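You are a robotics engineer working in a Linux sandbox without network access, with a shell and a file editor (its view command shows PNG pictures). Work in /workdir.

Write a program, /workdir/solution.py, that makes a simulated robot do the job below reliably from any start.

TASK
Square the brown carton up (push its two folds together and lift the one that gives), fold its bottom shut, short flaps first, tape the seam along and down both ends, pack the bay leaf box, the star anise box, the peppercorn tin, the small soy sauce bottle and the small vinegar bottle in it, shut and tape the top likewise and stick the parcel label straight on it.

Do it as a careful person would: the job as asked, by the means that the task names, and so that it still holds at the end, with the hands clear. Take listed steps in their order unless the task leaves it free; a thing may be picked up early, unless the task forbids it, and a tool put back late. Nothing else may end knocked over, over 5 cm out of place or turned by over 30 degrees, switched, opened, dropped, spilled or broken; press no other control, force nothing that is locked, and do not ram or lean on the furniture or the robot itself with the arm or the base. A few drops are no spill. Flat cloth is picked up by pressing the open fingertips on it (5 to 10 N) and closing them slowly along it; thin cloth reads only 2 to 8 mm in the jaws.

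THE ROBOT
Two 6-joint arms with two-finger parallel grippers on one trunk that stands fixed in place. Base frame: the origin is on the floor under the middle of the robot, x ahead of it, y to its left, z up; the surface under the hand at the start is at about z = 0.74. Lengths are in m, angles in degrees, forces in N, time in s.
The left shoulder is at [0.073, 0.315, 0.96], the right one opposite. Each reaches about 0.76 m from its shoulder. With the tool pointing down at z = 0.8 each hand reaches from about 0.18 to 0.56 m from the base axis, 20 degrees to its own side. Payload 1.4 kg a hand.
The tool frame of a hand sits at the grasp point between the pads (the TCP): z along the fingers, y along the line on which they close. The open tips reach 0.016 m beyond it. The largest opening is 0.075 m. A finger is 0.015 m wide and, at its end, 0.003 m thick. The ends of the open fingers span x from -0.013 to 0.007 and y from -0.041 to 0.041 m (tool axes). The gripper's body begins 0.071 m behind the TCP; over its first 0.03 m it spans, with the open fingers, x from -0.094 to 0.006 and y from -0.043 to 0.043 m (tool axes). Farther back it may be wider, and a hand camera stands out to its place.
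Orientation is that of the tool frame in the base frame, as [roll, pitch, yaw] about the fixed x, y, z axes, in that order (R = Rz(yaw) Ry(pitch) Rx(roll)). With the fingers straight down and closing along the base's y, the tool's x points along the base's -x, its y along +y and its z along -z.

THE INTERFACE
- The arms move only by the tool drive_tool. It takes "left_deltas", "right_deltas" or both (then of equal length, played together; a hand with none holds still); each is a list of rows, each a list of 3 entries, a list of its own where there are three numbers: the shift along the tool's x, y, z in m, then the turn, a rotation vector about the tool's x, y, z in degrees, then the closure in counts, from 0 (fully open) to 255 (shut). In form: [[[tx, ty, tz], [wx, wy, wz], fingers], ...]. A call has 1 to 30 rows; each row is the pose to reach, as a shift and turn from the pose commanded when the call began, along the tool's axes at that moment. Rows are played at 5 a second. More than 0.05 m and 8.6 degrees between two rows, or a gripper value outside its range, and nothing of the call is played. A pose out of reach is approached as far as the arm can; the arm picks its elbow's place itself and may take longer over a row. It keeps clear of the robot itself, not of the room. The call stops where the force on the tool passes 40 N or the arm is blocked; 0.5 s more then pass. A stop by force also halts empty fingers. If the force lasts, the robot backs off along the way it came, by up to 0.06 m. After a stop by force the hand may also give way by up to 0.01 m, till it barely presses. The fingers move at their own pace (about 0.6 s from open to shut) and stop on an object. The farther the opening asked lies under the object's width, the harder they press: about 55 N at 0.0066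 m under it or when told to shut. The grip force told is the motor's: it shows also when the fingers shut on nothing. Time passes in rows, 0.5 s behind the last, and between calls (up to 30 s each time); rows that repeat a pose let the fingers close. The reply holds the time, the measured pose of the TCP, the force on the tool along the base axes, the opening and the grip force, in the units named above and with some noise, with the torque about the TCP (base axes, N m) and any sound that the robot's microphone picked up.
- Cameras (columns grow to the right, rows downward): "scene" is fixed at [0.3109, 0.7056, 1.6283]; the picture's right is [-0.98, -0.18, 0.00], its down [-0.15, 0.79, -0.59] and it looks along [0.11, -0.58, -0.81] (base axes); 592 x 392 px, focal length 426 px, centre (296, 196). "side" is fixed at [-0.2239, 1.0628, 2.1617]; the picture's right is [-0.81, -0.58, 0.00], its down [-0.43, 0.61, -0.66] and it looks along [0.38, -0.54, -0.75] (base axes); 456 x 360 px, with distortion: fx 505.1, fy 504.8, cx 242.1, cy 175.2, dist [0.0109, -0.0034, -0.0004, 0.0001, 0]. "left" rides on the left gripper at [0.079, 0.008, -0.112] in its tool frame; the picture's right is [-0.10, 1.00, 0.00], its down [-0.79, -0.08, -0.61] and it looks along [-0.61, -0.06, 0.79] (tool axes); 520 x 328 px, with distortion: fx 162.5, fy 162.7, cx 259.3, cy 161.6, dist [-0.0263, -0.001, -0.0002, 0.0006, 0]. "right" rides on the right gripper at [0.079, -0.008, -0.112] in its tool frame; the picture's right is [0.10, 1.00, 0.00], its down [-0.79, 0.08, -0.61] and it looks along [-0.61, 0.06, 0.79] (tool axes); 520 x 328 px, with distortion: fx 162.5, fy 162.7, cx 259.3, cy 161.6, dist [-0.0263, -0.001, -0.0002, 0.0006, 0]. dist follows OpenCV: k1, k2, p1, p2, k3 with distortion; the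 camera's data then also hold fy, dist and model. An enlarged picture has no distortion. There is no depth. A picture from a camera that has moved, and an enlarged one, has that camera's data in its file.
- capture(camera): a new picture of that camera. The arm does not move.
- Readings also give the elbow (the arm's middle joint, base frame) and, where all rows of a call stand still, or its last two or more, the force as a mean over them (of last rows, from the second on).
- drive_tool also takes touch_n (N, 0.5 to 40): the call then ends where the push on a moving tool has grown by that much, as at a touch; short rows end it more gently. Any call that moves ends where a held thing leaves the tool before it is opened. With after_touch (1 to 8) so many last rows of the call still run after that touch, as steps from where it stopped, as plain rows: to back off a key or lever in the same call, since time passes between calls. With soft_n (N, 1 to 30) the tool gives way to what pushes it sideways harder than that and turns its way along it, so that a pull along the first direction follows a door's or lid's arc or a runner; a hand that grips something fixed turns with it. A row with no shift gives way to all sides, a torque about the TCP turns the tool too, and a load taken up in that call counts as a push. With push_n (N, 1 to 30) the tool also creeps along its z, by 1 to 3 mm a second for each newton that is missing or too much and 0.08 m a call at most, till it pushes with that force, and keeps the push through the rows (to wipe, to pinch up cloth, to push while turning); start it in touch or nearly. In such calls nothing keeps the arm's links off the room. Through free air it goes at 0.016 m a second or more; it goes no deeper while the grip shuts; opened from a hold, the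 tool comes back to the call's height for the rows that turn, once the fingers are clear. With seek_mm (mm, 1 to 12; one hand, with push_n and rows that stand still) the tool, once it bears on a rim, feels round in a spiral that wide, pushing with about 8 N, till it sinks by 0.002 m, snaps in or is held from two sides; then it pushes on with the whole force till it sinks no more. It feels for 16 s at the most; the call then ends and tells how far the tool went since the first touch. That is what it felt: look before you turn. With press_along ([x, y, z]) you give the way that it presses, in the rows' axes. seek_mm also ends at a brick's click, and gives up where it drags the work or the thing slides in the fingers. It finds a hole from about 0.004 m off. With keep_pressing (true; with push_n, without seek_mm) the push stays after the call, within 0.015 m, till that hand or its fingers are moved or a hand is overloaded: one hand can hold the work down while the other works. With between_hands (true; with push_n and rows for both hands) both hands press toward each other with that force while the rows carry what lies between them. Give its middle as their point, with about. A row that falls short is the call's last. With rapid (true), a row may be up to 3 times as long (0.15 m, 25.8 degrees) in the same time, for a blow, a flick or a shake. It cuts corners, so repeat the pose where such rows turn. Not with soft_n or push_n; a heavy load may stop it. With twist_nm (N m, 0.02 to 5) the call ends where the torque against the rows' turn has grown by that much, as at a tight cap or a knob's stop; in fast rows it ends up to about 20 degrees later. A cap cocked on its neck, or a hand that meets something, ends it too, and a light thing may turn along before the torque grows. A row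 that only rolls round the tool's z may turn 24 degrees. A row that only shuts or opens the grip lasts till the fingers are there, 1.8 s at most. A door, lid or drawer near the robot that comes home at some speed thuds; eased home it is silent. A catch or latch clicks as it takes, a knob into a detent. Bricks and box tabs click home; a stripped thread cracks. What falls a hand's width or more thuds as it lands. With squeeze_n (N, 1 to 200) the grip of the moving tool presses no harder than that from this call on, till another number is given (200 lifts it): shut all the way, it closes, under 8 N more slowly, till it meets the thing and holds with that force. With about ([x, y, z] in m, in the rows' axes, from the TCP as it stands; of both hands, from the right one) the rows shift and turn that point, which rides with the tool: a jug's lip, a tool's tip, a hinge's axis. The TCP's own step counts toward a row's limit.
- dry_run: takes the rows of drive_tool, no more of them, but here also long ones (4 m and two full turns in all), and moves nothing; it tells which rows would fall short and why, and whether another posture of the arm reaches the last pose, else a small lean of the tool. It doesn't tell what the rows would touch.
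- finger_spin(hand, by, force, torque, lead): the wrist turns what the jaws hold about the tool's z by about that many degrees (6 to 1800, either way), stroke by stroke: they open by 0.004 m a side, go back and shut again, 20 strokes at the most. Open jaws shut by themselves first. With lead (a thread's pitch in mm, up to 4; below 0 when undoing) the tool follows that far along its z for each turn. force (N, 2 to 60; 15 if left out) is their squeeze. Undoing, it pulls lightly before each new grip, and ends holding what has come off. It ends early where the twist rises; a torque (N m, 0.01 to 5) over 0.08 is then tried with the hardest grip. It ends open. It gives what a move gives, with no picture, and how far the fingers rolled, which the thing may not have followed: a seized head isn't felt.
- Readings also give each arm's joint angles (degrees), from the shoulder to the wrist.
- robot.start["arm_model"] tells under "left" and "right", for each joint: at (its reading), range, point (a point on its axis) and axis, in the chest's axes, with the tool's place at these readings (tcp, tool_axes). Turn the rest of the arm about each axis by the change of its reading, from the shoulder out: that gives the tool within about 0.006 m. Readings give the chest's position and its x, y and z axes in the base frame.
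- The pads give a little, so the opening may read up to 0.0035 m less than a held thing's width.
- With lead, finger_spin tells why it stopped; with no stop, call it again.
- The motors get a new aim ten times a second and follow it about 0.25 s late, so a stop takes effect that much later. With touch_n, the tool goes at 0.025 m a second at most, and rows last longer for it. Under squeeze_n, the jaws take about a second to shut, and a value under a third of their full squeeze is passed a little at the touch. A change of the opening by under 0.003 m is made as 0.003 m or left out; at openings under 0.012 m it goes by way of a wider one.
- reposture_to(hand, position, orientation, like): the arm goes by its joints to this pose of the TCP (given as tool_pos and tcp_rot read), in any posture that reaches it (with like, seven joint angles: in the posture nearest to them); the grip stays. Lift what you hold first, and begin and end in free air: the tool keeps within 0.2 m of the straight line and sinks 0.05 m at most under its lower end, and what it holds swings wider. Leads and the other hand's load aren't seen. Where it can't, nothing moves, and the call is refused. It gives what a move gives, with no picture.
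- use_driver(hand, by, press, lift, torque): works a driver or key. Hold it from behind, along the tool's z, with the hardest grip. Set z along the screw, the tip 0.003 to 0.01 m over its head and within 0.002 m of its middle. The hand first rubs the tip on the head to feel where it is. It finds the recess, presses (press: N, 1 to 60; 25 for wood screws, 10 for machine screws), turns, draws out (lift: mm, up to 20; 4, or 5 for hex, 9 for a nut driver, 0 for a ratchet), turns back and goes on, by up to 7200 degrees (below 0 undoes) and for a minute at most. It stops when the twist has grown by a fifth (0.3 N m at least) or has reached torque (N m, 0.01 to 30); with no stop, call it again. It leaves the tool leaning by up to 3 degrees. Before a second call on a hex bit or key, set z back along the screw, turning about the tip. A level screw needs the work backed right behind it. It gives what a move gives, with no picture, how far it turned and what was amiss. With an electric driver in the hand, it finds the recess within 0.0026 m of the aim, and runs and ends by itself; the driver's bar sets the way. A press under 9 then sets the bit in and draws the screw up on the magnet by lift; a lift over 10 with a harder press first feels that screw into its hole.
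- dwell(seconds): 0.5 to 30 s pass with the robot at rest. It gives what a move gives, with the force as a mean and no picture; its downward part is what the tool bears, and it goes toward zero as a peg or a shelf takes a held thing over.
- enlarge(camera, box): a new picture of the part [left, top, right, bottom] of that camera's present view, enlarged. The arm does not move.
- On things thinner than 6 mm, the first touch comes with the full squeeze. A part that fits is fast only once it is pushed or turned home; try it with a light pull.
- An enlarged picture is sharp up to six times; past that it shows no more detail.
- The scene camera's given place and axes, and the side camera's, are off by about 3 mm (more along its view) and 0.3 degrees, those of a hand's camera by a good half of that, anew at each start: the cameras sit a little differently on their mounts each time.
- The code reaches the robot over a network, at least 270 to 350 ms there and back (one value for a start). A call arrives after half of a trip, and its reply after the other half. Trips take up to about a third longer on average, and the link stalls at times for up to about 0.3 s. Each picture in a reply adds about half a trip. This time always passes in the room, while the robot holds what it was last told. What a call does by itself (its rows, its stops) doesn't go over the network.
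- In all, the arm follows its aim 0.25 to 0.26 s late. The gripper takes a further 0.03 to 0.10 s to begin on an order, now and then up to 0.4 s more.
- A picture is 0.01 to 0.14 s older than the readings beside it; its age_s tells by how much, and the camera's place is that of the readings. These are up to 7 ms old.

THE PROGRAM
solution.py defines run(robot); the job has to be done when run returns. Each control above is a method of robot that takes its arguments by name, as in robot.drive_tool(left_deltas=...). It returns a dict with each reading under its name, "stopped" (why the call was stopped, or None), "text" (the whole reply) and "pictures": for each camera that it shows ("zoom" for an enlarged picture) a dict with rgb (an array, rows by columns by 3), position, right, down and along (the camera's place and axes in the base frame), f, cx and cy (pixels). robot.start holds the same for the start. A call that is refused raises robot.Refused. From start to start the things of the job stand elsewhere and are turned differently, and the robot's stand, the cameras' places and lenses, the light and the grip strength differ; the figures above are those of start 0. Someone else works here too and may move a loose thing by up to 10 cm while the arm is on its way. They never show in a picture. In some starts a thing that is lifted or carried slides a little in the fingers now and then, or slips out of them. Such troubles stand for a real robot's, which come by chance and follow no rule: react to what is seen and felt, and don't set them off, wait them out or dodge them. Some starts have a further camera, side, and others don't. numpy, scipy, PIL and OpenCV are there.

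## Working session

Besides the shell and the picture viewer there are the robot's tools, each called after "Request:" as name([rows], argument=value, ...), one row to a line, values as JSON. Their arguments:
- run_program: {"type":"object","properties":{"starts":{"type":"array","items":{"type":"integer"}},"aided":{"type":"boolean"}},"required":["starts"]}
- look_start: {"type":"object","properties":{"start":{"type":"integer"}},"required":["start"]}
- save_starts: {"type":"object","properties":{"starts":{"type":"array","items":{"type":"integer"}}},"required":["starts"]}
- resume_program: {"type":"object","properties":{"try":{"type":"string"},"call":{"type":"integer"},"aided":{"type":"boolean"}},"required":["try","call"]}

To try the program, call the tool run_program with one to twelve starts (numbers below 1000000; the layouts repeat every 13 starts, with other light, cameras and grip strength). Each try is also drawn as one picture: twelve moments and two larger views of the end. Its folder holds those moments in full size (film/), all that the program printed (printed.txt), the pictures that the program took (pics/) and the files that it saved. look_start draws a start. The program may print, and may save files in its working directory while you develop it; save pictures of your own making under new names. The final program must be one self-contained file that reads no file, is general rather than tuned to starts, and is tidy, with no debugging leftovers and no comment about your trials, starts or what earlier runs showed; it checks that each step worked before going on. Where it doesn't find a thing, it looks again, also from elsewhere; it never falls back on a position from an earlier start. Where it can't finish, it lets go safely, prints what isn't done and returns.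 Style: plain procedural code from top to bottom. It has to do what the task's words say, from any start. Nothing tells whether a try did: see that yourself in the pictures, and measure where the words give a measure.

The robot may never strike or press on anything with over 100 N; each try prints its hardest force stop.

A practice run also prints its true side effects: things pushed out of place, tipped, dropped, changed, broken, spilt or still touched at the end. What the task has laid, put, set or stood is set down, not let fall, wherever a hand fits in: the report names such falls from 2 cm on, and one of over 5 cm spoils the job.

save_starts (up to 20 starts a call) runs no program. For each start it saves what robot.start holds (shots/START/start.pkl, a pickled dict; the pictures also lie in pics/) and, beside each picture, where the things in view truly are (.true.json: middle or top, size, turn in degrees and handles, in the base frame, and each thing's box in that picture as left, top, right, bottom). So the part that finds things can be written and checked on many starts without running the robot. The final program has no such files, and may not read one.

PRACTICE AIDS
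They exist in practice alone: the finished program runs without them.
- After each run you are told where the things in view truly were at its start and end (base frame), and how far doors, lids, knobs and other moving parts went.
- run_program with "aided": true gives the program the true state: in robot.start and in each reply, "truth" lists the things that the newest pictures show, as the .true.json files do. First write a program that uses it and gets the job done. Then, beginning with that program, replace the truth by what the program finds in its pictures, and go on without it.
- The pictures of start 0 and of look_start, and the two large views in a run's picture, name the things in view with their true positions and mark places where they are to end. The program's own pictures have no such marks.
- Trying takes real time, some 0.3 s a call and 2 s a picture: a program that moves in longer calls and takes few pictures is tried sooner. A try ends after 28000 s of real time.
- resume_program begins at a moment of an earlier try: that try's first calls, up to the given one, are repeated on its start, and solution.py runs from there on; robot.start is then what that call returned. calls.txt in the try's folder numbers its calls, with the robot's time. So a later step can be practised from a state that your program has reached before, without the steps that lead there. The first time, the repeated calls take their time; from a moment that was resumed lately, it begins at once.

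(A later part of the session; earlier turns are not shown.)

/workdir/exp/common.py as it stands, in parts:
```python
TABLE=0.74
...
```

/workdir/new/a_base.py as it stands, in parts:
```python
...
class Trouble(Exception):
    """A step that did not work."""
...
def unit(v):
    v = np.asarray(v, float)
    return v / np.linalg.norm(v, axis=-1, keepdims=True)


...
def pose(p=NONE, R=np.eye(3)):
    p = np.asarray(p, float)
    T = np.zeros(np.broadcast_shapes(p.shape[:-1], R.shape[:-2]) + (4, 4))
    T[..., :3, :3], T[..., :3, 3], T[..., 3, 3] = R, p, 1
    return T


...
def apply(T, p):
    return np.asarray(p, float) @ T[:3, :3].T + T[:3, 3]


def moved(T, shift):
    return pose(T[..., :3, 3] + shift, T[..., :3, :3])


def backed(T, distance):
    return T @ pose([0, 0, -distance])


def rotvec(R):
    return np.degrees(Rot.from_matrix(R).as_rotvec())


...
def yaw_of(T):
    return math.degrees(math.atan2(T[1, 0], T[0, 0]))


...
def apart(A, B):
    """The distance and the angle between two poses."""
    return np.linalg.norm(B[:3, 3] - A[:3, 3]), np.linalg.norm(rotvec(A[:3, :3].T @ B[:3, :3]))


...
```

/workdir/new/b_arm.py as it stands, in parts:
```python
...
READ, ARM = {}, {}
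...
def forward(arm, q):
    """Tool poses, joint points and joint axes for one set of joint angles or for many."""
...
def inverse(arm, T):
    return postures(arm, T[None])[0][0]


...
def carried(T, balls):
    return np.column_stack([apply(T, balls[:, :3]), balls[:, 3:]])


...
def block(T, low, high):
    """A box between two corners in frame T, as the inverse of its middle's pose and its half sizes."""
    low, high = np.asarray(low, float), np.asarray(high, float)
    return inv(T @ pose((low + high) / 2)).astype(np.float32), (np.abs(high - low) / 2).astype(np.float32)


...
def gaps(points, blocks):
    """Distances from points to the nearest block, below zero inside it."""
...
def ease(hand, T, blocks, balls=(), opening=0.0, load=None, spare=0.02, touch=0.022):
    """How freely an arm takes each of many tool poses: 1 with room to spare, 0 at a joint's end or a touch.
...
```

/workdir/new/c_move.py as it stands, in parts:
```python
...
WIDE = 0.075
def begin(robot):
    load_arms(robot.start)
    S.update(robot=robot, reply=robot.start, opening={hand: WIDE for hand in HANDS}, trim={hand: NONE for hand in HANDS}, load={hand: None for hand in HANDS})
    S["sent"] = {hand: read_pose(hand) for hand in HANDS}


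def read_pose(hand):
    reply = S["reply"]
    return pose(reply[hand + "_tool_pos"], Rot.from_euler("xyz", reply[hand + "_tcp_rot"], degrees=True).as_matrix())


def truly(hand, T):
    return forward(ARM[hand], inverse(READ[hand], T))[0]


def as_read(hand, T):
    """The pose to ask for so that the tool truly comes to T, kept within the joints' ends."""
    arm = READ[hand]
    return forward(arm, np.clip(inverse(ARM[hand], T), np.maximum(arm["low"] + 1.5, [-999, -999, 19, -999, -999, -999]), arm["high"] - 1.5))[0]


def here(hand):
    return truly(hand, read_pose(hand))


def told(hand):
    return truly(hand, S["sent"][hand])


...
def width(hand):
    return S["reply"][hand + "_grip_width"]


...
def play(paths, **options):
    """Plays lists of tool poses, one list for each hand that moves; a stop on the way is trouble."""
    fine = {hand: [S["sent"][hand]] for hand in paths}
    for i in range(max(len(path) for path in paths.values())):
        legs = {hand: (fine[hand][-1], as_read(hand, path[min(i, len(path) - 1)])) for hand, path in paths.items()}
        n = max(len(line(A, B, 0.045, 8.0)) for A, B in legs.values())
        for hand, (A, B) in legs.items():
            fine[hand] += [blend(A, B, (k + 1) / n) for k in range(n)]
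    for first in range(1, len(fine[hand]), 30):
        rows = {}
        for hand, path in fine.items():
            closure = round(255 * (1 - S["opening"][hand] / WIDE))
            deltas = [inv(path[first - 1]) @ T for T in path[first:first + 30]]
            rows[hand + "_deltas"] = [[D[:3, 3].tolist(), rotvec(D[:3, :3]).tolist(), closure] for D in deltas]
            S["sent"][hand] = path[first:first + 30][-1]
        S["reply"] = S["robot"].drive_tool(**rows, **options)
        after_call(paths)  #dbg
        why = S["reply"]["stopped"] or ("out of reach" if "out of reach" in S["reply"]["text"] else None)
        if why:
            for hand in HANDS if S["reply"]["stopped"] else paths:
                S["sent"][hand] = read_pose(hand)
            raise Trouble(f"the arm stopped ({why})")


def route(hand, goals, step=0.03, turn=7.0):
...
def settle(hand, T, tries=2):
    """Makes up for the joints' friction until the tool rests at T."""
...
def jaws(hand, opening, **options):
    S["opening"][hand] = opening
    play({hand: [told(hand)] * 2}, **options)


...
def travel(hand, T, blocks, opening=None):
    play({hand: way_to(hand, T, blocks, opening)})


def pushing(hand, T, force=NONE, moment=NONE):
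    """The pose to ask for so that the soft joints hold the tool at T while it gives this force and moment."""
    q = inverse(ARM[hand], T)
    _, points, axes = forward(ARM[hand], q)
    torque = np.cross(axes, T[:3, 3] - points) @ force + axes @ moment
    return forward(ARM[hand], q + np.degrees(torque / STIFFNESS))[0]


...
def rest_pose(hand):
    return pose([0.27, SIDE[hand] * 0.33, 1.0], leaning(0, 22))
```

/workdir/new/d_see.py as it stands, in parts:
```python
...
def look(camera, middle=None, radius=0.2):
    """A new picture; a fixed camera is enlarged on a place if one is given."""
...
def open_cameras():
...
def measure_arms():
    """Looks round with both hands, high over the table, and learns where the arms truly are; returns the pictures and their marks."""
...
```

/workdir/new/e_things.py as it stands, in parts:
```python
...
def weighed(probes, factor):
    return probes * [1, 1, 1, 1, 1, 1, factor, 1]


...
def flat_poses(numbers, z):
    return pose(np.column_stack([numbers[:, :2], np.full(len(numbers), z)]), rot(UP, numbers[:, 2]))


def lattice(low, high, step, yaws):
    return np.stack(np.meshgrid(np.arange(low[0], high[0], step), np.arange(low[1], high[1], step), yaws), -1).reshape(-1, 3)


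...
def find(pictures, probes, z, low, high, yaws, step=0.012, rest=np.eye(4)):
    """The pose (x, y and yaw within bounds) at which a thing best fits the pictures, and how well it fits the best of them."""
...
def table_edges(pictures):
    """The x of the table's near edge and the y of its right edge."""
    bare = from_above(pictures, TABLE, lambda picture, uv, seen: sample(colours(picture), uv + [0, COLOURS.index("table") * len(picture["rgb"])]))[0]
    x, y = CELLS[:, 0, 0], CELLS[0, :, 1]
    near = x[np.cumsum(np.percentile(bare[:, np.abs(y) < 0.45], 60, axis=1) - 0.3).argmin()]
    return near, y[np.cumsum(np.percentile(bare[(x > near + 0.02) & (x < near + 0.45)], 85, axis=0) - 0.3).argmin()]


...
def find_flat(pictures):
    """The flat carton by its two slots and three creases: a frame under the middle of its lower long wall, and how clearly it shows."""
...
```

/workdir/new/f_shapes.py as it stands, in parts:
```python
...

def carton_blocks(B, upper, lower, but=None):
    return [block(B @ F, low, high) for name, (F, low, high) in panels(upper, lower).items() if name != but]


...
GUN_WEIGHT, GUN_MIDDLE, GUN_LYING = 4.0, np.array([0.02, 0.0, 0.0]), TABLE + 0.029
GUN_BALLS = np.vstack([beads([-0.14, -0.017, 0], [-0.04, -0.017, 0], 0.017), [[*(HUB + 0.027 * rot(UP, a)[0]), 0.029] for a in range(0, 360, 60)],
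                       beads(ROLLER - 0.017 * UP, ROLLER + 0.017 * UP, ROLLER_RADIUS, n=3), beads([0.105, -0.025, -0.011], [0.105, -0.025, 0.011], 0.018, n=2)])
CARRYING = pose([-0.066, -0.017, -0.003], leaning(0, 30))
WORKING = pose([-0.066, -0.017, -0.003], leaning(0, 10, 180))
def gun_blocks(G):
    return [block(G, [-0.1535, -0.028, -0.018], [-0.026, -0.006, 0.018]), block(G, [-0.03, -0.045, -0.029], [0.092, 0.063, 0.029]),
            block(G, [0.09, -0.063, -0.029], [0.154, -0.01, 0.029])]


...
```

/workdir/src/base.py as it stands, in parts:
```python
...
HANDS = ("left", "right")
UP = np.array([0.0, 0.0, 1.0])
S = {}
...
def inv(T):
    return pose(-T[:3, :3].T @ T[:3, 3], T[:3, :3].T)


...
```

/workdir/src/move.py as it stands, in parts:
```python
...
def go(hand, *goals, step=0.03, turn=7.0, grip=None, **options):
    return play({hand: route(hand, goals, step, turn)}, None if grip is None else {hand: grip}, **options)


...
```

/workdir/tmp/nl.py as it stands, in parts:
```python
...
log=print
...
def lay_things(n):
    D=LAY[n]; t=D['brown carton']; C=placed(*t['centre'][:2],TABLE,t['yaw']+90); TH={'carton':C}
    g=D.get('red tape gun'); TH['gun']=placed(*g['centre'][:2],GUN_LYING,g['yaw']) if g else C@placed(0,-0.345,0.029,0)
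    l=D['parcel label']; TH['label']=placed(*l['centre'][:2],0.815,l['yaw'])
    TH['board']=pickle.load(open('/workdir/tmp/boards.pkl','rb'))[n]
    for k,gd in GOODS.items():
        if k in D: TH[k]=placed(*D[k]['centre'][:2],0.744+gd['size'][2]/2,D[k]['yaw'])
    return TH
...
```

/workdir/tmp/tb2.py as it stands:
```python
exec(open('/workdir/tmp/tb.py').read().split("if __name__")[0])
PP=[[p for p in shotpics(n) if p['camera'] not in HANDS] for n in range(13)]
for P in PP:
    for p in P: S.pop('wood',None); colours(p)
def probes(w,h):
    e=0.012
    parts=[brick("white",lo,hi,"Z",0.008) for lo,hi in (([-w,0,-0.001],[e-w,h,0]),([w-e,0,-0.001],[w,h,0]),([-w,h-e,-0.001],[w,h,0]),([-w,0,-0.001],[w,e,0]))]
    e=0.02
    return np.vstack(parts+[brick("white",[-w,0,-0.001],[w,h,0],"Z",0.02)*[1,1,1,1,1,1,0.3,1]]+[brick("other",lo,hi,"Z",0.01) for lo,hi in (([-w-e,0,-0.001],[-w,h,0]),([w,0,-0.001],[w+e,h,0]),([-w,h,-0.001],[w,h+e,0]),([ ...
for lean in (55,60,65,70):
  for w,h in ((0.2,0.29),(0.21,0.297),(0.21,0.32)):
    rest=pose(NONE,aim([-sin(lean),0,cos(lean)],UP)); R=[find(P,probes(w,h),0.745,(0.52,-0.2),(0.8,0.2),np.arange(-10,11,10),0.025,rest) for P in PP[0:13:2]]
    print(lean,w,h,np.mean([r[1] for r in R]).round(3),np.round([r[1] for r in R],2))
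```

View /workdir/start0/pics/000_scene.png

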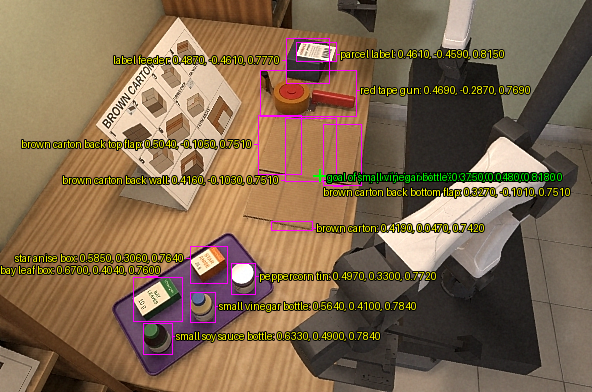

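```bash
cd /workdir; python3 - <<'EOF'
import re
p='new/c_move.py'; s=open(p).read()
s=s.replace('''    S.update(robot=robot, reply=robot.start, opening={hand: WIDE for hand in HANDS}, trim={hand: NONE for hand in HANDS}, load={hand: None for hand in HANDS})
    S["sent"] = {hand: read_pose(hand) for hand in HANDS}
''','''    S.update(robot=robot, reply=robot.start, things={}, opening=dict.fromkeys(HANDS, WIDE), trim=dict.fromkeys(HANDS, NONE))
    S.update(load=dict.fromkeys(HANDS), weight=dict.fromkeys(HANDS, (0, NONE)))
    S.update(sent={hand: read_pose(hand) for hand in HANDS}, told={hand: read_pose(hand) for hand in HANDS})
''')
s=s.replace('''    """The pose to ask for so that the tool truly comes to T, kept within the joints' ends."""
    arm = READ[hand]
    return forward(arm, np.clip(inverse(ARM[hand], T), np.maximum(arm["low"] + 1.5, [-999, -999, 19, -999, -999, -999]), arm["high"] - 1.5))[0]
''','''    """The pose to ask for so that the tool, with the weight it bears, truly comes to T; kept within the joints' ends."""
    arm, (weight, middle) = READ[hand], S["weight"][hand]
    q = inverse(ARM[hand], pushing(hand, T, weight * UP, np.cross(T[:3, :3] @ middle, weight * UP)) if weight else T)
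    return forward(arm, np.clip(q, np.maximum(arm["low"] + 1.5, [-999, -999, 19, -999, -999, -999]), arm["high"] - 1.5))[0]
''')
s=s.replace('''    return truly(hand, S["sent"][hand])
''','''    return S["told"][hand]
''')
s=s.replace('''            for hand in HANDS if S["reply"]["stopped"] else paths:
                S["sent"][hand] = read_pose(hand)
            raise Trouble(f"the arm stopped ({why})")
''','''            for hand in HANDS if S["reply"]["stopped"] else paths:
                S["sent"][hand], S["told"][hand] = read_pose(hand), here(hand)
            raise Trouble(f"the arm stopped ({why})")
    S["told"].update({hand: path[-1] for hand, path in paths.items()})
''')
open(p,'w').write(s)
EOF
sed -n 1,60p runs/064_start3/calls.txt | head -8; tail -3 runs/063_start13/calls.txt; head -3 runs/063_start13/calls.txt; ls runs/063_start13; cat tmp/tb3.py | head -50; python3 - <<'EOF'
exec(open('/workdir/tmp/nl.py').read())
for n in range(13):
    TH=lay_things(n); print(n,' '.join(f"{k[:6]}({T[0,3]:.2f},{T[1,3]:.2f},{yaw_of(T):.0f})" for k,T in TH.items()))
EOF
```

```text
1 0.2 s capture
2 0.7 s capture
3 8.9 s drive_tool
4 9.9 s drive_tool
5 10.3 s capture
6 10.8 s capture
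7 18.0 s drive_tool
8 18.4 s capture
377 626.2 s capture
378 626.7 s enlarge
379 627.1 s enlarge
1 4.9 s drive_tool
2 6.7 s drive_tool
3 9.3 s drive_tool
calls.txt
film
film.png
log.txt
m0.jpg
pics
printed.txt
solution.py
state.pkl
exec(open('/workdir/tmp/tb2.py').read().split("for lean in")[0])
for lean,w,h in ((58,0.21,0.303),(60,0.21,0.305),(60,0.21,0.31),(62,0.21,0.31),(60,0.214,0.305)):
    rest=pose(NONE,aim([-sin(lean),0,cos(lean)],UP)); R=[find(P,probes(w,h),0.745,(0.52,-0.2),(0.8,0.2),np.arange(-12,13,6),0.02,rest) for P in PP]
    print(lean,w,h,np.mean([r[1] for r in R]).round(3),np.round([r[1] for r in R],2))
    if (lean,w,h)==(60,0.21,0.305):
        for n,(T,s) in enumerate(R):
            C=lay_things(n)['carton']; print('  ',n,T[:2,3],round(yaw_of(T)+90,1),'rel',apply(inv(C),T[:3,3])[:2],round(yaw_of(T)+90-yaw_of(C),1))
        pickle.dump([r[0] for r in R],open('tmp/boards.pkl','wb'))
0 carton(0.42,0.05,-1) gun(0.47,-0.29,-4) label(0.46,-0.46,-94) board(0.68,-0.05,-94) bay le(0.67,0.40,139) star a(0.58,0.31,139) pepper(0.50,0.33,139) small (0.63,0.49,139) small (0.56,0.41,139)
1 carton(0.52,0.10,0) gun(0.46,-0.25,9) label(0.49,-0.41,-90) board(0.66,0.00,-89) bay le(0.56,0.35,41) star a(0.48,0.45,41) pepper(0.52,0.54,41) small (0.65,0.38,41) small (0.58,0.46,41)
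2 carton(0.51,0.10,0) gun(0.53,-0.26,0) label(0.48,-0.40,-99) board(0.72,-0.03,-92) bay le(0.65,0.41,132) star a(0.56,0.33,132) pepper(0.47,0.36,132) small (0.62,0.50,132) small (0.55,0.43,132)
3 carton(0.41,0.20,0) gun(0.43,-0.16,0) label(0.44,-0.31,-90) board(0.61,0.09,-91) bay le(0.61,0.53,118) star a(0.50,0.47,118) pepper(0.42,0.52,118) small (0.61,0.62,118) small (0.52,0.57,118)
4 carton(0.39,0.05,3) gun(0.41,-0.29,3) label(0.42,-0.46,-91) board(0.62,-0.05,-95) bay le(0.62,0.27,63) star a(0.50,0.33,63) pepper(0.51,0.42,63) small (0.69,0.32,63) small (0.60,0.37,63)
5 carton(0.40,0.00,-8) gun(0.35,-0.34,-8) label(0.44,-0.51,-90) board(0.62,-0.10,-85) bay le(0.59,0.37,159) star a(0.54,0.25,159) pepper(0.45,0.24,159) small (0.52,0.44,159) small (0.49,0.34,159)
6 carton(0.41,-0.00,2) gun(0.42,-0.32,-2) label(0.42,-0.51,-83) board(0.61,-0.09,-89) bay le(0.61,0.32,118) star a(0.50,0.26,118) pepper(0.42,0.32,118) small (0.61,0.42,118) small (0.52,0.37,118)
7 carton(0.39,0.05,-1) gun(0.40,-0.29,0) label(0.42,-0.47,-81) board(0.62,0.00,-99) bay le(0.42,0.31,-1) star a(0.42,0.44,-1) pepper(0.51,0.48,-1) small (0.51,0.27,-1) small (0.51,0.38,-1)
8 carton(0.41,0.20,0) gun(0.41,-0.12,-7) label(0.39,-0.31,-101) board(0.60,0.10,-94) bay le(0.48,0.47,18) star a(0.44,0.59,18) pepper(0.51,0.65,18) small (0.57,0.45,18) small (0.54,0.55,18)
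9 carton(0.49,-0.00,2) gun(0.51,-0.34,4) label(0.50,-0.50,-97) board(0.69,-0.17,-90) bay le(0.61,0.21,65) star a(0.49,0.26,65) pepper(0.49,0.35,65) small (0.68,0.27,65) small (0.59,0.31,65)
10 carton(0.41,0.05,0) gun(0.41,-0.29,0) label(0.45,-0.46,-86) board(0.60,0.04,-83) bay le(0.44,0.40,177) star a(0.43,0.27,177) pepper(0.35,0.23,177) small (0.36,0.44,177) small (0.35,0.34,177)
11 carton(0.46,0.15,0) gun(0.45,-0.18,-1) label(0.48,-0.37,-76) board(0.65,0.03,-98) bay le(0.40,0.52,-93) star a(0.53,0.51,-93) pepper(0.57,0.43,-93) small (0.36,0.44,-93) small (0.46,0.43,-93)
12 carton(0.51,0.06,-11) gun(0.45,-0.28,-5) label(0.49,-0.46,-90) board(0.65,-0.02,-92) bay le(0.54,0.32,48) star a(0.44,0.41,48) pepper(0.46,0.49,48) small (0.62,0.35,48) small (0.54,0.42,48)
```

```bash
cd /workdir; cat tmp/tb.py | head -30; cat > new/g_room.py <<'EOF'
# ---------------------------------------------------------------- the room

def room(*but):
    """Blocks that fill what stands in the room, except for the things named; a flap's name leaves out that flap."""
    things, (near, right) = S["things"], S["edges"]
    blocks = [block(pose(), [near, -1.2, 0.6], [1.2, 1.2, TABLE]), block(things["board"], [-0.212, 0, -0.1], [0.212, 0.305, 0.003]),
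              block(pose(), [near + 0.1, right - 0.06, 0], [1.2, -2, 2]), block(pose(), [near + 0.1, right + 1.33, 0], [1.2, 2, 2]),
              block(things["feeder"], [-0.06, -0.028, -0.075], [0.06, 0.085, -0.001])]
    if "label" not in but and "label" in things:
        blocks.append(block(things["label"], [-0.038, -0.057, -0.002], [0.038, 0, 0]))
    if "gun" not in but and S["load"]["right"] is None:
        blocks += gun_blocks(things["gun"])
    if "carton" not in but and S["upper"]:
        blocks += carton_blocks(things["carton"], S["upper"], S["lower"], but)
    elif "carton" not in but:
        blocks.append(block(things["carton"], [-0.127, -0.26, 0], [0.127, 0.11, 0.008]))
    return blocks + [block(things[name], -good["size"] / 2, good["size"] / 2) for name, good in GOODS.items() if name in things and name not in but]


def glance(place, radius=0.2, hands=HANDS):
    """Pictures of a place from the fixed cameras and from those hands that see it."""
    pictures = [look(camera, place, radius) for camera in S["whole"]]
    for hand in hands:
        lens = here(hand) @ pose(LENS)
        if unit(place - lens[:3, 3]) @ lens[:3, :3] @ [-0.61, 0, 0.79] > 0.55:
            pictures.append(look(hand))
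    return pictures


def search(name, pictures, near=None, within=0.13):
    """A thing's pose and whether it shows clearly; it is sought near a place if one is given."""
    low, high = ((0.25, -0.7), (0.8, 0.75)) if near is None else (near[:2] - within, near[:2] + within)
    if name == "carton":
        T, score = find_flat(pictures)
    elif name == "board":
        T, score = find(pictures, BOARD_PROBES, TABLE + 0.005, (0.52, -0.3), (0.85, 0.25), np.arange(-114, -65, 6), 0.02, BOARD)
    elif name == "gun":
        T, score = find(pictures, GUN_PROBES, GUN_LYING, low, high, np.arange(-180, 180, 15), 0.02)
    elif name == "label":
        T, score = find(pictures, np.vstack([LABEL_PROBES, weighed(FEEDER_PROBES, 0.3)]), TABLE + 0.075, low, high, np.arange(-140, -39, 10), 0.016)
    elif name == "tray":
        T, score = find(pictures, TRAY_PROBES, TABLE + 0.012, low, high, np.arange(0, 180, 10), 0.02)
    else:
        good = GOODS[name]
        T, score = find(pictures, good["probes"], TABLE + 0.004 + good["size"][2] / 2, low, high,
                        [0] if good["round"] else np.arange(-180, 180, 15), 0.008 if good["round"] else 0.012)
    log("  seen", name, T[:3, 3], round(yaw_of(T)), round(score, 2), true_miss(name, T))  #dbg
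    return T, score > 0.4


def find_all(pictures):
    things = S["things"]
    for name in ["carton", "board", "gun", "label", "tray", *GOODS]:
        near = things["tray"][:3, 3] if name in GOODS else None
        things[name], clear = search(name, pictures, near, 0.15)
        if not clear:
            things[name], clear = search(name, glance(things[name][:3, 3], 0.3) + pictures, near, 0.2)
        if not clear:
            raise Trouble(f"the {name} is not to be seen")
    things["feeder"] = things["label"]
    S["edges"] = table_edges(pictures)


def survey():
    open_cameras()
    S.update(survey=measure_arms(), upper=None, lower=None)
    for hand in HANDS:
        travel(hand, rest_pose(hand), [block(pose(), [0.2, -1, 0.6], [1.2, 1, 0.85])])
    closer = [look(camera, np.array([0.48, y, TABLE]), 0.22) for camera in S["whole"] for y in (-0.35, 0.0, 0.4)]
    S["sights"] = S["survey"][0] + closer + [look(hand) for hand in HANDS]
    find_all(S["sights"])


def look_again(name, hands=HANDS):
    """Finds a thing anew near where it was last seen; tells whether it has stayed there."""
    before = S["things"][name]
    pictures = glance(before[:3, 3], 0.25 if name == "carton" else 0.2, hands)
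    T, clear = search(name, pictures, before[:3, 3])
    if not clear:
        raise Trouble(f"the {name} is not to be seen")
    S["things"][name] = T
    distance, angle = apart(before, T)
    return distance < 0.02 and angle < 12


def best_grip(hand, grips, stops, opening, flaw=0, **options):
    """Of many tool poses in a thing's frame, the one with most room at all stops (the thing's pose, blocks, balls), and that room."""
    score = np.min([ease(hand, T @ grips, blocks, balls, opening, **options) for T, blocks, balls in stops], 0)
    k = (score - flaw).argmax()
    return k, score[k]


EOF
cat > new/h_gun.py <<'EOF'
# ---------------------------------------------------------------- taking the tape gun and laying it down

def take_gun(grip):
    """Grips the lying gun by its handle and lifts it."""
    for _ in range(4):
        travel("right", backed(S["things"]["gun"] @ grip, 0.085), room(), 0.06)
        if not look_again("gun", ["right"]):
            continue
        T = S["things"]["gun"] @ grip
        go("right", backed(T, 0.04), step=0.02)
        settle("right", backed(T, 0.04))
        go("right", told("right") @ pose([0, 0, 0.04]), step=0.015)
        jaws("right", 0.0, squeeze_n=200)
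        if 0.018 < width("right") < 0.026:
            S["grip"] = inv(S["things"]["gun"]) @ here("right")
            S["grip"][1, 3] = grip[1, 3]
            S["load"]["right"], S["weight"]["right"] = carried(inv(grip), GUN_BALLS), (GUN_WEIGHT, apply(inv(grip), GUN_MIDDLE))
            log("  gun grip", S["grip"][:3, 3], rotvec(grip[:3, :3].T @ S["grip"][:3, :3]).round(1), width("right"))  #dbg
            S["told"]["right"] = T
            go("right", moved(T, 0.01 * UP), moved(T, 0.05 * UP), step=0.015)
            return
        jaws("right", 0.06)
        go("right", backed(T, 0.085))
    raise Trouble("the tape gun could not be gripped")


def lay_gun(G, grip):
    T = G @ grip
    travel("right", moved(T, 0.05 * UP), room())
    go("right", moved(T, 0.012 * UP), step=0.015)
    settle("right", moved(T, 0.012 * UP), 1)
    S["load"]["right"], S["weight"]["right"] = None, (0, NONE)
    go("right", moved(told("right"), -0.014 * UP), step=0.004)
    jaws("right", 0.06)
    go("right", backed(told("right"), 0.08), step=0.02)
    S["things"]["gun"] = G


def parking_place():
    """A place out of the way where the gun lies so that it can be gripped both for carrying and for work."""
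    (near, right), C = S["edges"], S["things"]["carton"]
    G = flat_poses(lattice((near + 0.02, right + 0.05), (0.6, 0.0), 0.02, np.arange(-180, 180, 10)), GUN_LYING)
    balls = G[:, None, :3, 3] + GUN_BALLS[:, :3] @ G[:, :3, :3].transpose(0, 2, 1)
    hub, blocks = G[:, :3, 3] + G[:, :3, :3] @ HUB, room("gun")
    clear = (gaps(balls, blocks[1:] + [block(C, [-0.14, -0.29, 0], [0.14, 0.11, 0.1])]) - GUN_BALLS[:, 3]).min(1)
    aside = np.linalg.norm(balls[..., :2] - [0.46, C[1, 3] - 0.08], axis=2).min(1)
    score = np.minimum(np.minimum(clear / 0.035, (hub[:, 0] - near - 0.03) / 0.03), 1)
    G, score, aside = (v[score > 0.3] for v in (G, score, aside))
    for T in (G @ CARRYING, G @ WORKING, backed(G @ WORKING, 0.085)):
        score = np.minimum(score, ease("right", T, blocks, (), 0.06) / 0.8)
    k = (score + np.minimum(aside, 0.3) / 0.3).argmax()
    log("  parking", G[k, :2, 3], round(yaw_of(G[k])), "score", score[k].round(2), "aside", aside[k].round(2))  #dbg
    return G[k]


def park_gun():
    take_gun(CARRYING)
    S["gun's home"] = S["things"]["gun"]
    lay_gun(parking_place(), CARRYING)


def return_gun():
    take_gun(CARRYING)
    lay_gun(S["gun's home"], CARRYING)


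EOF
sed -i 's/^def carton_blocks(B, upper, lower, but=None):/def carton_blocks(B, upper, lower, but=()):/; s/for name, (F, low, high) in panels(upper, lower).items() if name != but\]/for name, (F, low, high) in panels(upper, lower).items() if name not in but]/' new/f_shapes.py
grep -n "def carton_blocks" -A1 new/f_shapes.py
```

```text
exec(open('/workdir/tmp/nl.py').read())
def shotpics(n):
    s=pickle.load(open(f'shots/{n}/start.pkl','rb')); load_arms(s); S.clear(); S['reply']=s; S['stands']={c:pose() for c in ('scene','side')}
    return [develop(c,g,read_pose(c) if c in HANDS else None,robot_balls()) for c,g in s['pictures'].items()]
if __name__=='__main__':
  ims=[]; out={}
  def probes(w,h):
    P=np.vstack([brick("white",[-w,-h,-0.001],[w,h,0],"Z",0.015)]+[brick("other",lo,hi,"Z",0.015) for lo,hi in (([-w-0.04,-h,-0.001],[-w,h,0]),([w,-h,-0.001],[w+0.04,h,0]),([-w,h,-0.001],[w,h+0.04,0]),([-w,-h-0.03,-0.001],[w,-h,0]))])
    return P
  for n in range(13):
    P=[p for p in shotpics(n) if p['camera'] not in HANDS]; C=lay_things(n)['carton']
    T,sc=find(P,probes(0.21,0.16),0.873,(0.6,-0.2),(0.95,0.25),np.arange(-15,16,5),0.02,BOARD); b=apply(T,[[0.21,-0.16,0],[-0.21,-0.16,0]])
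    print(n,len(P),round(sc,2),T[:2,3],'rel',apply(inv(C),T[:3,3])[:2],'bottom',b[:,:2].ravel(),round(yaw_of(T)+90-yaw_of(C),1)); out[n]=T
    im=P[-1]['rgb'][...,::-1].copy(); uv=project(P[-1],apply(T,[[0.21,-0.16,0],[0.21,0.16,0],[-0.21,0.16,0],[-0.21,-0.16,0]]))[0]; cv2.polylines(im,[np.int32(uv*16)],1,(0,0,255),1,cv2.LINE_AA,4)
    c=uv.mean(0); r=np.ptp(uv,axis=0).max()*0.65; ims.append(cv2.warpAffine(im,np.array([[1,0,r-c[0]],[0,1,r-c[1]]])*150/r,(300,300)))
  pickle.dump(out,open('tmp/boards.pkl','wb')); ims+=[ims[0]*0]*2
  cv2.imwrite('tmp/o.jpg',np.vstack([np.hstack(ims[i:i+5]) for i in (0,5,10)]))
29:def carton_blocks(B, upper, lower, but=()):
30-    return [block(B @ F, low, high) for name, (F, low, high) in panels(upper, lower).items() if name not in but]
```

```bash
cd /workdir; tail -n 22 runs/049_start13/solution.py | cut -c1-330; cut -c1-170 runs/055_start13/log.txt | head -80; cat src/box.py | head -50
```

```text
    for z,f in ((0.04,2),(0.03,7),(0.02,11),(0.01,14),(0.0,force),(0.0,force)):
        servo({'left':(at(z),-f*UP,Z3,UP if z==0 else None)},off,look,tag=f'roof{z}')

def run(robot):
    resume(robot,'033_start13'); lower=(0,0)
    B=true_standing(); c=B[:3,3]+[0,0,0.05]; log(brief()); up=dict(left=0,right=0,far=0,near=0)
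    bl=lambda: true_blocks()+carton_blocks(B,up,lower)
    G=dict(right=flap_grip('right',0,30,0,-1,0.015),left=flap_grip('left',0,-30,0,1,0.015))
    go('right',moved(S['cmd']['right'],[-0.02,-0.03,0.01]))
    for h in ('right','left'): pinch(h,B,G[h],bl())
    B=standing((0.41,0.0),8); both({h:[lifted(h,B@G[h])] for h in HANDS},step=0.008,turn=3); log(brief())
    pad_fold('left',B,'left',up,lower,'right',here('right'),*SHORT,c,pinched=True,along=-0.015); up['left']=88
    B=true_standing(); F=lambda a: flap_grip('far',-0.045,-45,0,1,0.015,a); T=pinch('left',B,F(0),bl(),55)
    pad_fold('right',B,'right',up,lower,'left',here('left'),*SHORT,c,pinched=True,along=0.015); up['right']=88
    B=true_standing(); pad_fold('right',B,'near',up,lower,'left',here('left'),*LONG,c,along=-0.02); up['near']=50
    travel('right',pose([0.33,-0.3,0.98],leaning(0,10)),bl(),grip=OPEN)
    B=true_standing(); B1=standing((0.43,-0.03),22); off={'left':np.zeros(3)}
    for s,a in ((0.25,15),(0.5,30),(0.75,45),(1,58),(1,70),(1,55),(1,42)):
        Bs=blend(B,B1,s); servo({'left':(lifted('left',Bs@F(a)),-4*UP,flap_frame(Bs,'far',a)[:3,0]*(0.3 if a!=42 and a!=55 else 0.1),UP)},off,tag=f'far{a}')
        if a==70: shot('far70','side',c,0.22); robot_wait(10)
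    fingers('left',counts(0.025)); go('left',S['cmd']['left']@pose([0,0,-0.055]),step=0.015); shot('far','side',c,0.22); log(brief()); up['far']=40
    B=true_standing(); roof(B,up=up); two('roof',c)
resumed at 225.9 state of 225.9
c=[0.406, 0.007] y=11 sh=88 l=3 r=-1 f=1 b=0
left left score 0.58 [ 0.17 -0.37 -0.91] [-0.13  0.91 -0.39] [ 0.17 -0.12 -0.98] [-0.16  0.98 -0.15]
l0 l o=[0 0 0] e=[-3 1 0] r o=[-2 -9 3] e=[-1 -5 -1] c=[0.403, 0.001] y=12 sh=88 l=1 r=-0 f=1 b=0
l12 l o=[ 2 -0 -0] e=[ 0 -2 2] r o=[-1 -6 3] e=[-3 -2 -1] c=[0.404, 0.001] y=11 sh=88 l=3 r=-1 f=1 b=0
l24 l o=[ 2 1 -2] e=[-1 1 1] r o=[ 0 -4 3] e=[-3 -1 -2] c=[0.404, 0.001] y=11 sh=88 l=10 r=-0 f=1 b=0
l36 l o=[ 3 -0 -3] e=[-1 3 -1] r o=[ 2 -4 3] e=[-2 -0 -1] c=[0.404, 0.001] y=12 sh=88 l=20 r=-0 f=1 b=0
l48 l o=[ 3 -2 -2] e=[-0 -0 -1] r o=[ 3 -3 3] e=[-1 -0 -2] c=[0.405, 0.001] y=12 sh=88 l=36 r=0 f=1 b=0
l62 l o=[ 4 -2 -1] e=[-1 0 1] r o=[ 4 -3 3] e=[-0 -1 -2] c=[0.405, 0.001] y=12 sh=88 l=50 r=0 f=1 b=0
l76 l o=[ 4 -2 -2] e=[ 1 -2 -4] r o=[ 4 -3 3] e=[ 1 -2 -1] c=[0.406, 0.002] y=12 sh=88 l=73 r=-0 f=1 b=0
l90 l o=[ 3 -1 1] e=[ 1 -1 -1] r o=[ 3 -1 3] e=[ 2 -3 -1] c=[0.406, 0.002] y=12 sh=88 l=85 r=-0 f=1 b=0
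l105 l o=[3 0 2] e=[ 1 -3 2] r o=[2 0 3] e=[ 2 -3 -1] c=[0.406, 0.002] y=12 sh=88 l=98 r=-0 f=1 b=0
l120 l o=[ 2 2 -0] e=[-0 -2 -1] r o=[1 2 3] e=[ 2 -3 -1] c=[0.405, 0.004] y=12 sh=87 l=115 r=-1 f=1 b=0
l134 l o=[2 4 0] e=[-1 1 -4] r o=[-0 5 3] e=[ 1 -3 -1] c=[0.404, 0.006] y=12 sh=87 l=136 r=-0 f=1 b=0
l146 l o=[3 3 3] e=[-1 4 -6] r o=[-1 7 3] e=[-0 -2 -2] c=[0.404, 0.008] y=12 sh=86 l=152 r=-1 f=1 b=0
l150 l o=[4 0 8] e=[-3 3 -4] r o=[-1 8 3] e=[-2 -0 -2] c=[0.403, 0.009] y=12 sh=87 l=152 r=-0 f=1 b=0
c=[0.402, 0.011] y=12 sh=88 l=92 r=-2 f=1 b=0
left pinch 0.0028
right right score 0.63 [ 0.17  0.56 -0.81] [-0.11  0.83  0.55] [-0.03  0.59 -0.81] [-0.05  0.81  0.59]
r0 r o=[0 0 0] e=[-1 -2 2] l o=[ 2 1 -5] e=[ 1 1 -2] c=[0.406, 0.01] y=12 sh=87 l=92 r=-1 f=1 b=-2
r12 r o=[ 1 1 -1] e=[-0 -3 1] l o=[ 2 1 -5] e=[ 0 -1 -1] c=[0.406, 0.01] y=12 sh=87 l=92 r=7 f=1 b=-2
r24 r o=[ 1 4 -2] e=[-1 -3 2] l o=[ 2 1 -5] e=[ 0 -1 -1] c=[0.406, 0.01] y=12 sh=87 l=92 r=17 f=1 b=-2
r36 r o=[ 1 6 -3] e=[-1 2 -3] l o=[ 2 2 -5] e=[ 0 -1 -1] c=[0.406, 0.01] y=12 sh=87 l=92 r=36 f=1 b=-2
r48 r o=[ 2 4 -1] e=[-0 1 -5] l o=[ 1 3 -5] e=[ 0 -1 -1] c=[0.406, 0.01] y=12 sh=87 l=92 r=47 f=1 b=-2
r62 r o=[2 3 2] e=[ 0 -2 -2] l o=[ 1 3 -5] e=[ 0 -1 -1] c=[0.406, 0.01] y=12 sh=87 l=92 r=56 f=1 b=-2
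r76 r o=[2 4 3] e=[ 1 -2 -1] l o=[ 1 4 -5] e=[ 1 1 -1] c=[0.406, 0.01] y=12 sh=87 l=92 r=70 f=1 b=-2
r90 r o=[1 6 4] e=[ 1 -2 0] l o=[ 0 3 -5] e=[ 1 2 -1] c=[0.406, 0.01] y=12 sh=87 l=92 r=85 f=1 b=-2
r98 r o=[1 7 4] e=[ 1 -0 4] l o=[-1 2 -5] e=[ 2 2 -1] c=[0.406, 0.011] y=12 sh=87 l=92 r=89 f=1 b=-2
far12 l o=[0 0 0] e=[-1 -2 1] c=[0.406, 0.011] y=12 sh=88 l=92 r=90 f=1 b=8
far24 l o=[1 1 0] e=[1 0 2] c=[0.408, 0.012] y=13 sh=88 l=92 r=92 f=1 b=19
far36 l o=[-0 1 0] e=[3 3 3] c=[0.414, 0.014] y=14 sh=88 l=92 r=93 f=1 b=32
far45 l o=[-3 -2 0] e=[2 2 4] c=[0.414, 0.014] y=14 sh=88 l=92 r=93 f=1 b=42
far56 l o=[-4 -3 0] e=[-0 1 5] c=[0.412, 0.012] y=13 sh=89 l=92 r=88 f=1 b=54
far66 l o=[-4 -3 0] e=[-0 1 6] c=[0.412, 0.012] y=13 sh=89 l=92 r=88 f=1 b=64
far76 l o=[-4 -4 0] e=[ 0 -1 6] c=[0.413, 0.011] y=13 sh=89 l=92 r=89 f=1 b=73
!! clipped left [ 14.  24. 160. -88.  36. -83.]
far80 l o=[-4 -3 0] e=[-1 -1 5] c=[0.413, 0.011] y=13 sh=88 l=92 r=89 f=1 b=78
far62 l o=[-3 -3 0] e=[-0 -1 5] c=[0.412, 0.01] y=13 sh=88 l=92 r=89 f=1 b=61
far46 l o=[-3 -2 0] e=[-1 -1 3] c=[0.412, 0.009] y=13 sh=89 l=92 r=88 f=1 b=45
c=[0.412, 0.009] y=13 sh=89 l=92 r=87 f=1 b=44
left pinch 0.0024
near12 l o=[0 0 0] e=[2 1 1] c=[0.428, 0.015] y=16 sh=92 l=92 r=84 f=12 b=39
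near24 l o=[-1 -1 0] e=[1 0 1] c=[0.43, 0.014] y=16 sh=91 l=92 r=84 f=23 b=37
near36 l o=[-2 -1 0] e=[-1 -0 -1] c=[0.429, 0.013] y=16 sh=90 l=92 r=85 f=35 b=37
near48 l o=[-1 -0 0] e=[-3 1 -2] c=[0.429, 0.012] y=16 sh=89 l=92 r=86 f=48 b=37
near58 l o=[ 1 -1 0] e=[-2 -2 -1] c=[0.432, 0.009] y=16 sh=89 l=92 r=87 f=58 b=37
near68 l o=[ 3 -0 0] e=[-2 0 0] c=[0.434, 0.01] y=16 sh=89 l=92 r=88 f=68 b=37
near76 l o=[ 4 -0 0] e=[-2 -0 1] c=[0.436, 0.009] y=16 sh=89 l=92 r=88 f=75 b=37
near80 l o=[ 5 -0 0] e=[2 0 2] c=[0.44, 0.008] y=16 sh=89 l=92 r=89 f=78 b=37
near62 l o=[ 4 -0 0] e=[ 2 1 -2] c=[0.437, 0.01] y=16 sh=88 l=92 r=88 f=64 b=37
near46 l o=[ 2 -1 0] e=[ 3 0 -2] c=[0.436, 0.013] y=16 sh=88 l=92 r=88 f=48 b=37
near46 l o=[-0 -1 0] e=[0 0 2] c=[0.446, -0.008] y=20 sh=90 l=92 r=86 f=46 b=37
near46 l o=[-0 -2 0] e=[-3 2 1] c=[0.455, -0.029] y=22 sh=89 l=92 r=86 f=47 b=37
near46 l o=[ 2 -3 0] e=[-1 1 1] c=[0.469, -0.052] y=25 sh=89 l=92 r=86 f=47 b=37
c=[0.469, -0.052] y=25 sh=90 l=92 r=86 f=45 b=37
roof0.04 l o=[0 0 0] e=[0 1 3] c=[0.471, -0.053] y=24 sh=90 l=92 r=87 f=51 b=44
roof0.03 l o=[-0 -1 -2] e=[-0 3 -3] c=[0.47, -0.053] y=24 sh=90 l=92 r=88 f=64 b=56
roof0.02 l o=[ 0 -3 0] e=[ 1 4 -2] c=[0.47, -0.053] y=24 sh=90 l=92 r=88 f=73 b=63
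roof0.01 l o=[-1 -6 1] e=[ 1 4 -1] c=[0.47, -0.053] y=24 sh=90 l=92 r=89 f=82 b=73
roof0.0 l o=[-1 -8 2] e=[-2 4 0] c=[0.47, -0.053] y=24 sh=90 l=92 r=90 f=90 b=86
roof0.0 l o=[ -0 -11 2] e=[-2 4 0] c=[0.47, -0.053] y=24 sh=90 l=92 r=90 f=90 b=87
roof
   truth c=[0.4, -0.085, 0.866] yaw=-66.0 tilt=90 z=[0.816, 0.917] lbf=92 bbf=87 Fbf=90 lw=90 bw=90 rbf=90 ltf=1 btf=0


TABLE = 0.74
HALF = np.array([0.075, 0.11, 0.0505])
CARD, FLAP, SHORT_FLAP = 0.0035, 0.076, 0.0735
FLAPS = {"left": (0, 1), "right": (0, -1), "far": (1, 0), "near": (-1, 0)}


def flap_frame(B, name, angle, end=1):
    """Frame on a flap's hinge: x along it, y outward from the flap's face, z toward its free edge."""
    a, b = FLAPS[name]
    out = np.array([a, b, 0.0])
    up = end * UP
    c, s = math.cos(math.radians(angle)), math.sin(math.radians(angle))
    z, y = c * up - s * out, c * out + s * up
    return B @ pose(out * HALF + up * (HALF[2] - (CARD if b else 0)), np.column_stack([np.cross(y, z), y, z]))


def carton_blocks(B, upper, lower):
    """The walls and flaps of the squared carton, the flaps at angles (short, long) or one angle each."""
    blocks = []
    for name, (a, b) in FLAPS.items():
        wide = HALF[0] if b else HALF[1]
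        blocks.append(block(flap_frame(B, name, 0), [-wide, 0, -2 * HALF[2] + (2 * CARD if b else 0)], [wide, CARD, 0]))
        for end, angles in ((1, upper), (-1, lower)):
            angle = angles[name] if isinstance(angles, dict) else angles[0 if b else 1]
            blocks.append(block(flap_frame(B, name, angle, end), [-wide + 0.003, 0, 0], [wide - 0.003, CARD, SHORT_FLAP if b else FLAP]))
    return blocks


def on_flap(B, name, angle, along=0.0, radius=0.055, off=0.003):
    return apply(flap_frame(B, name, angle), [along, CARD + off, radius])
```

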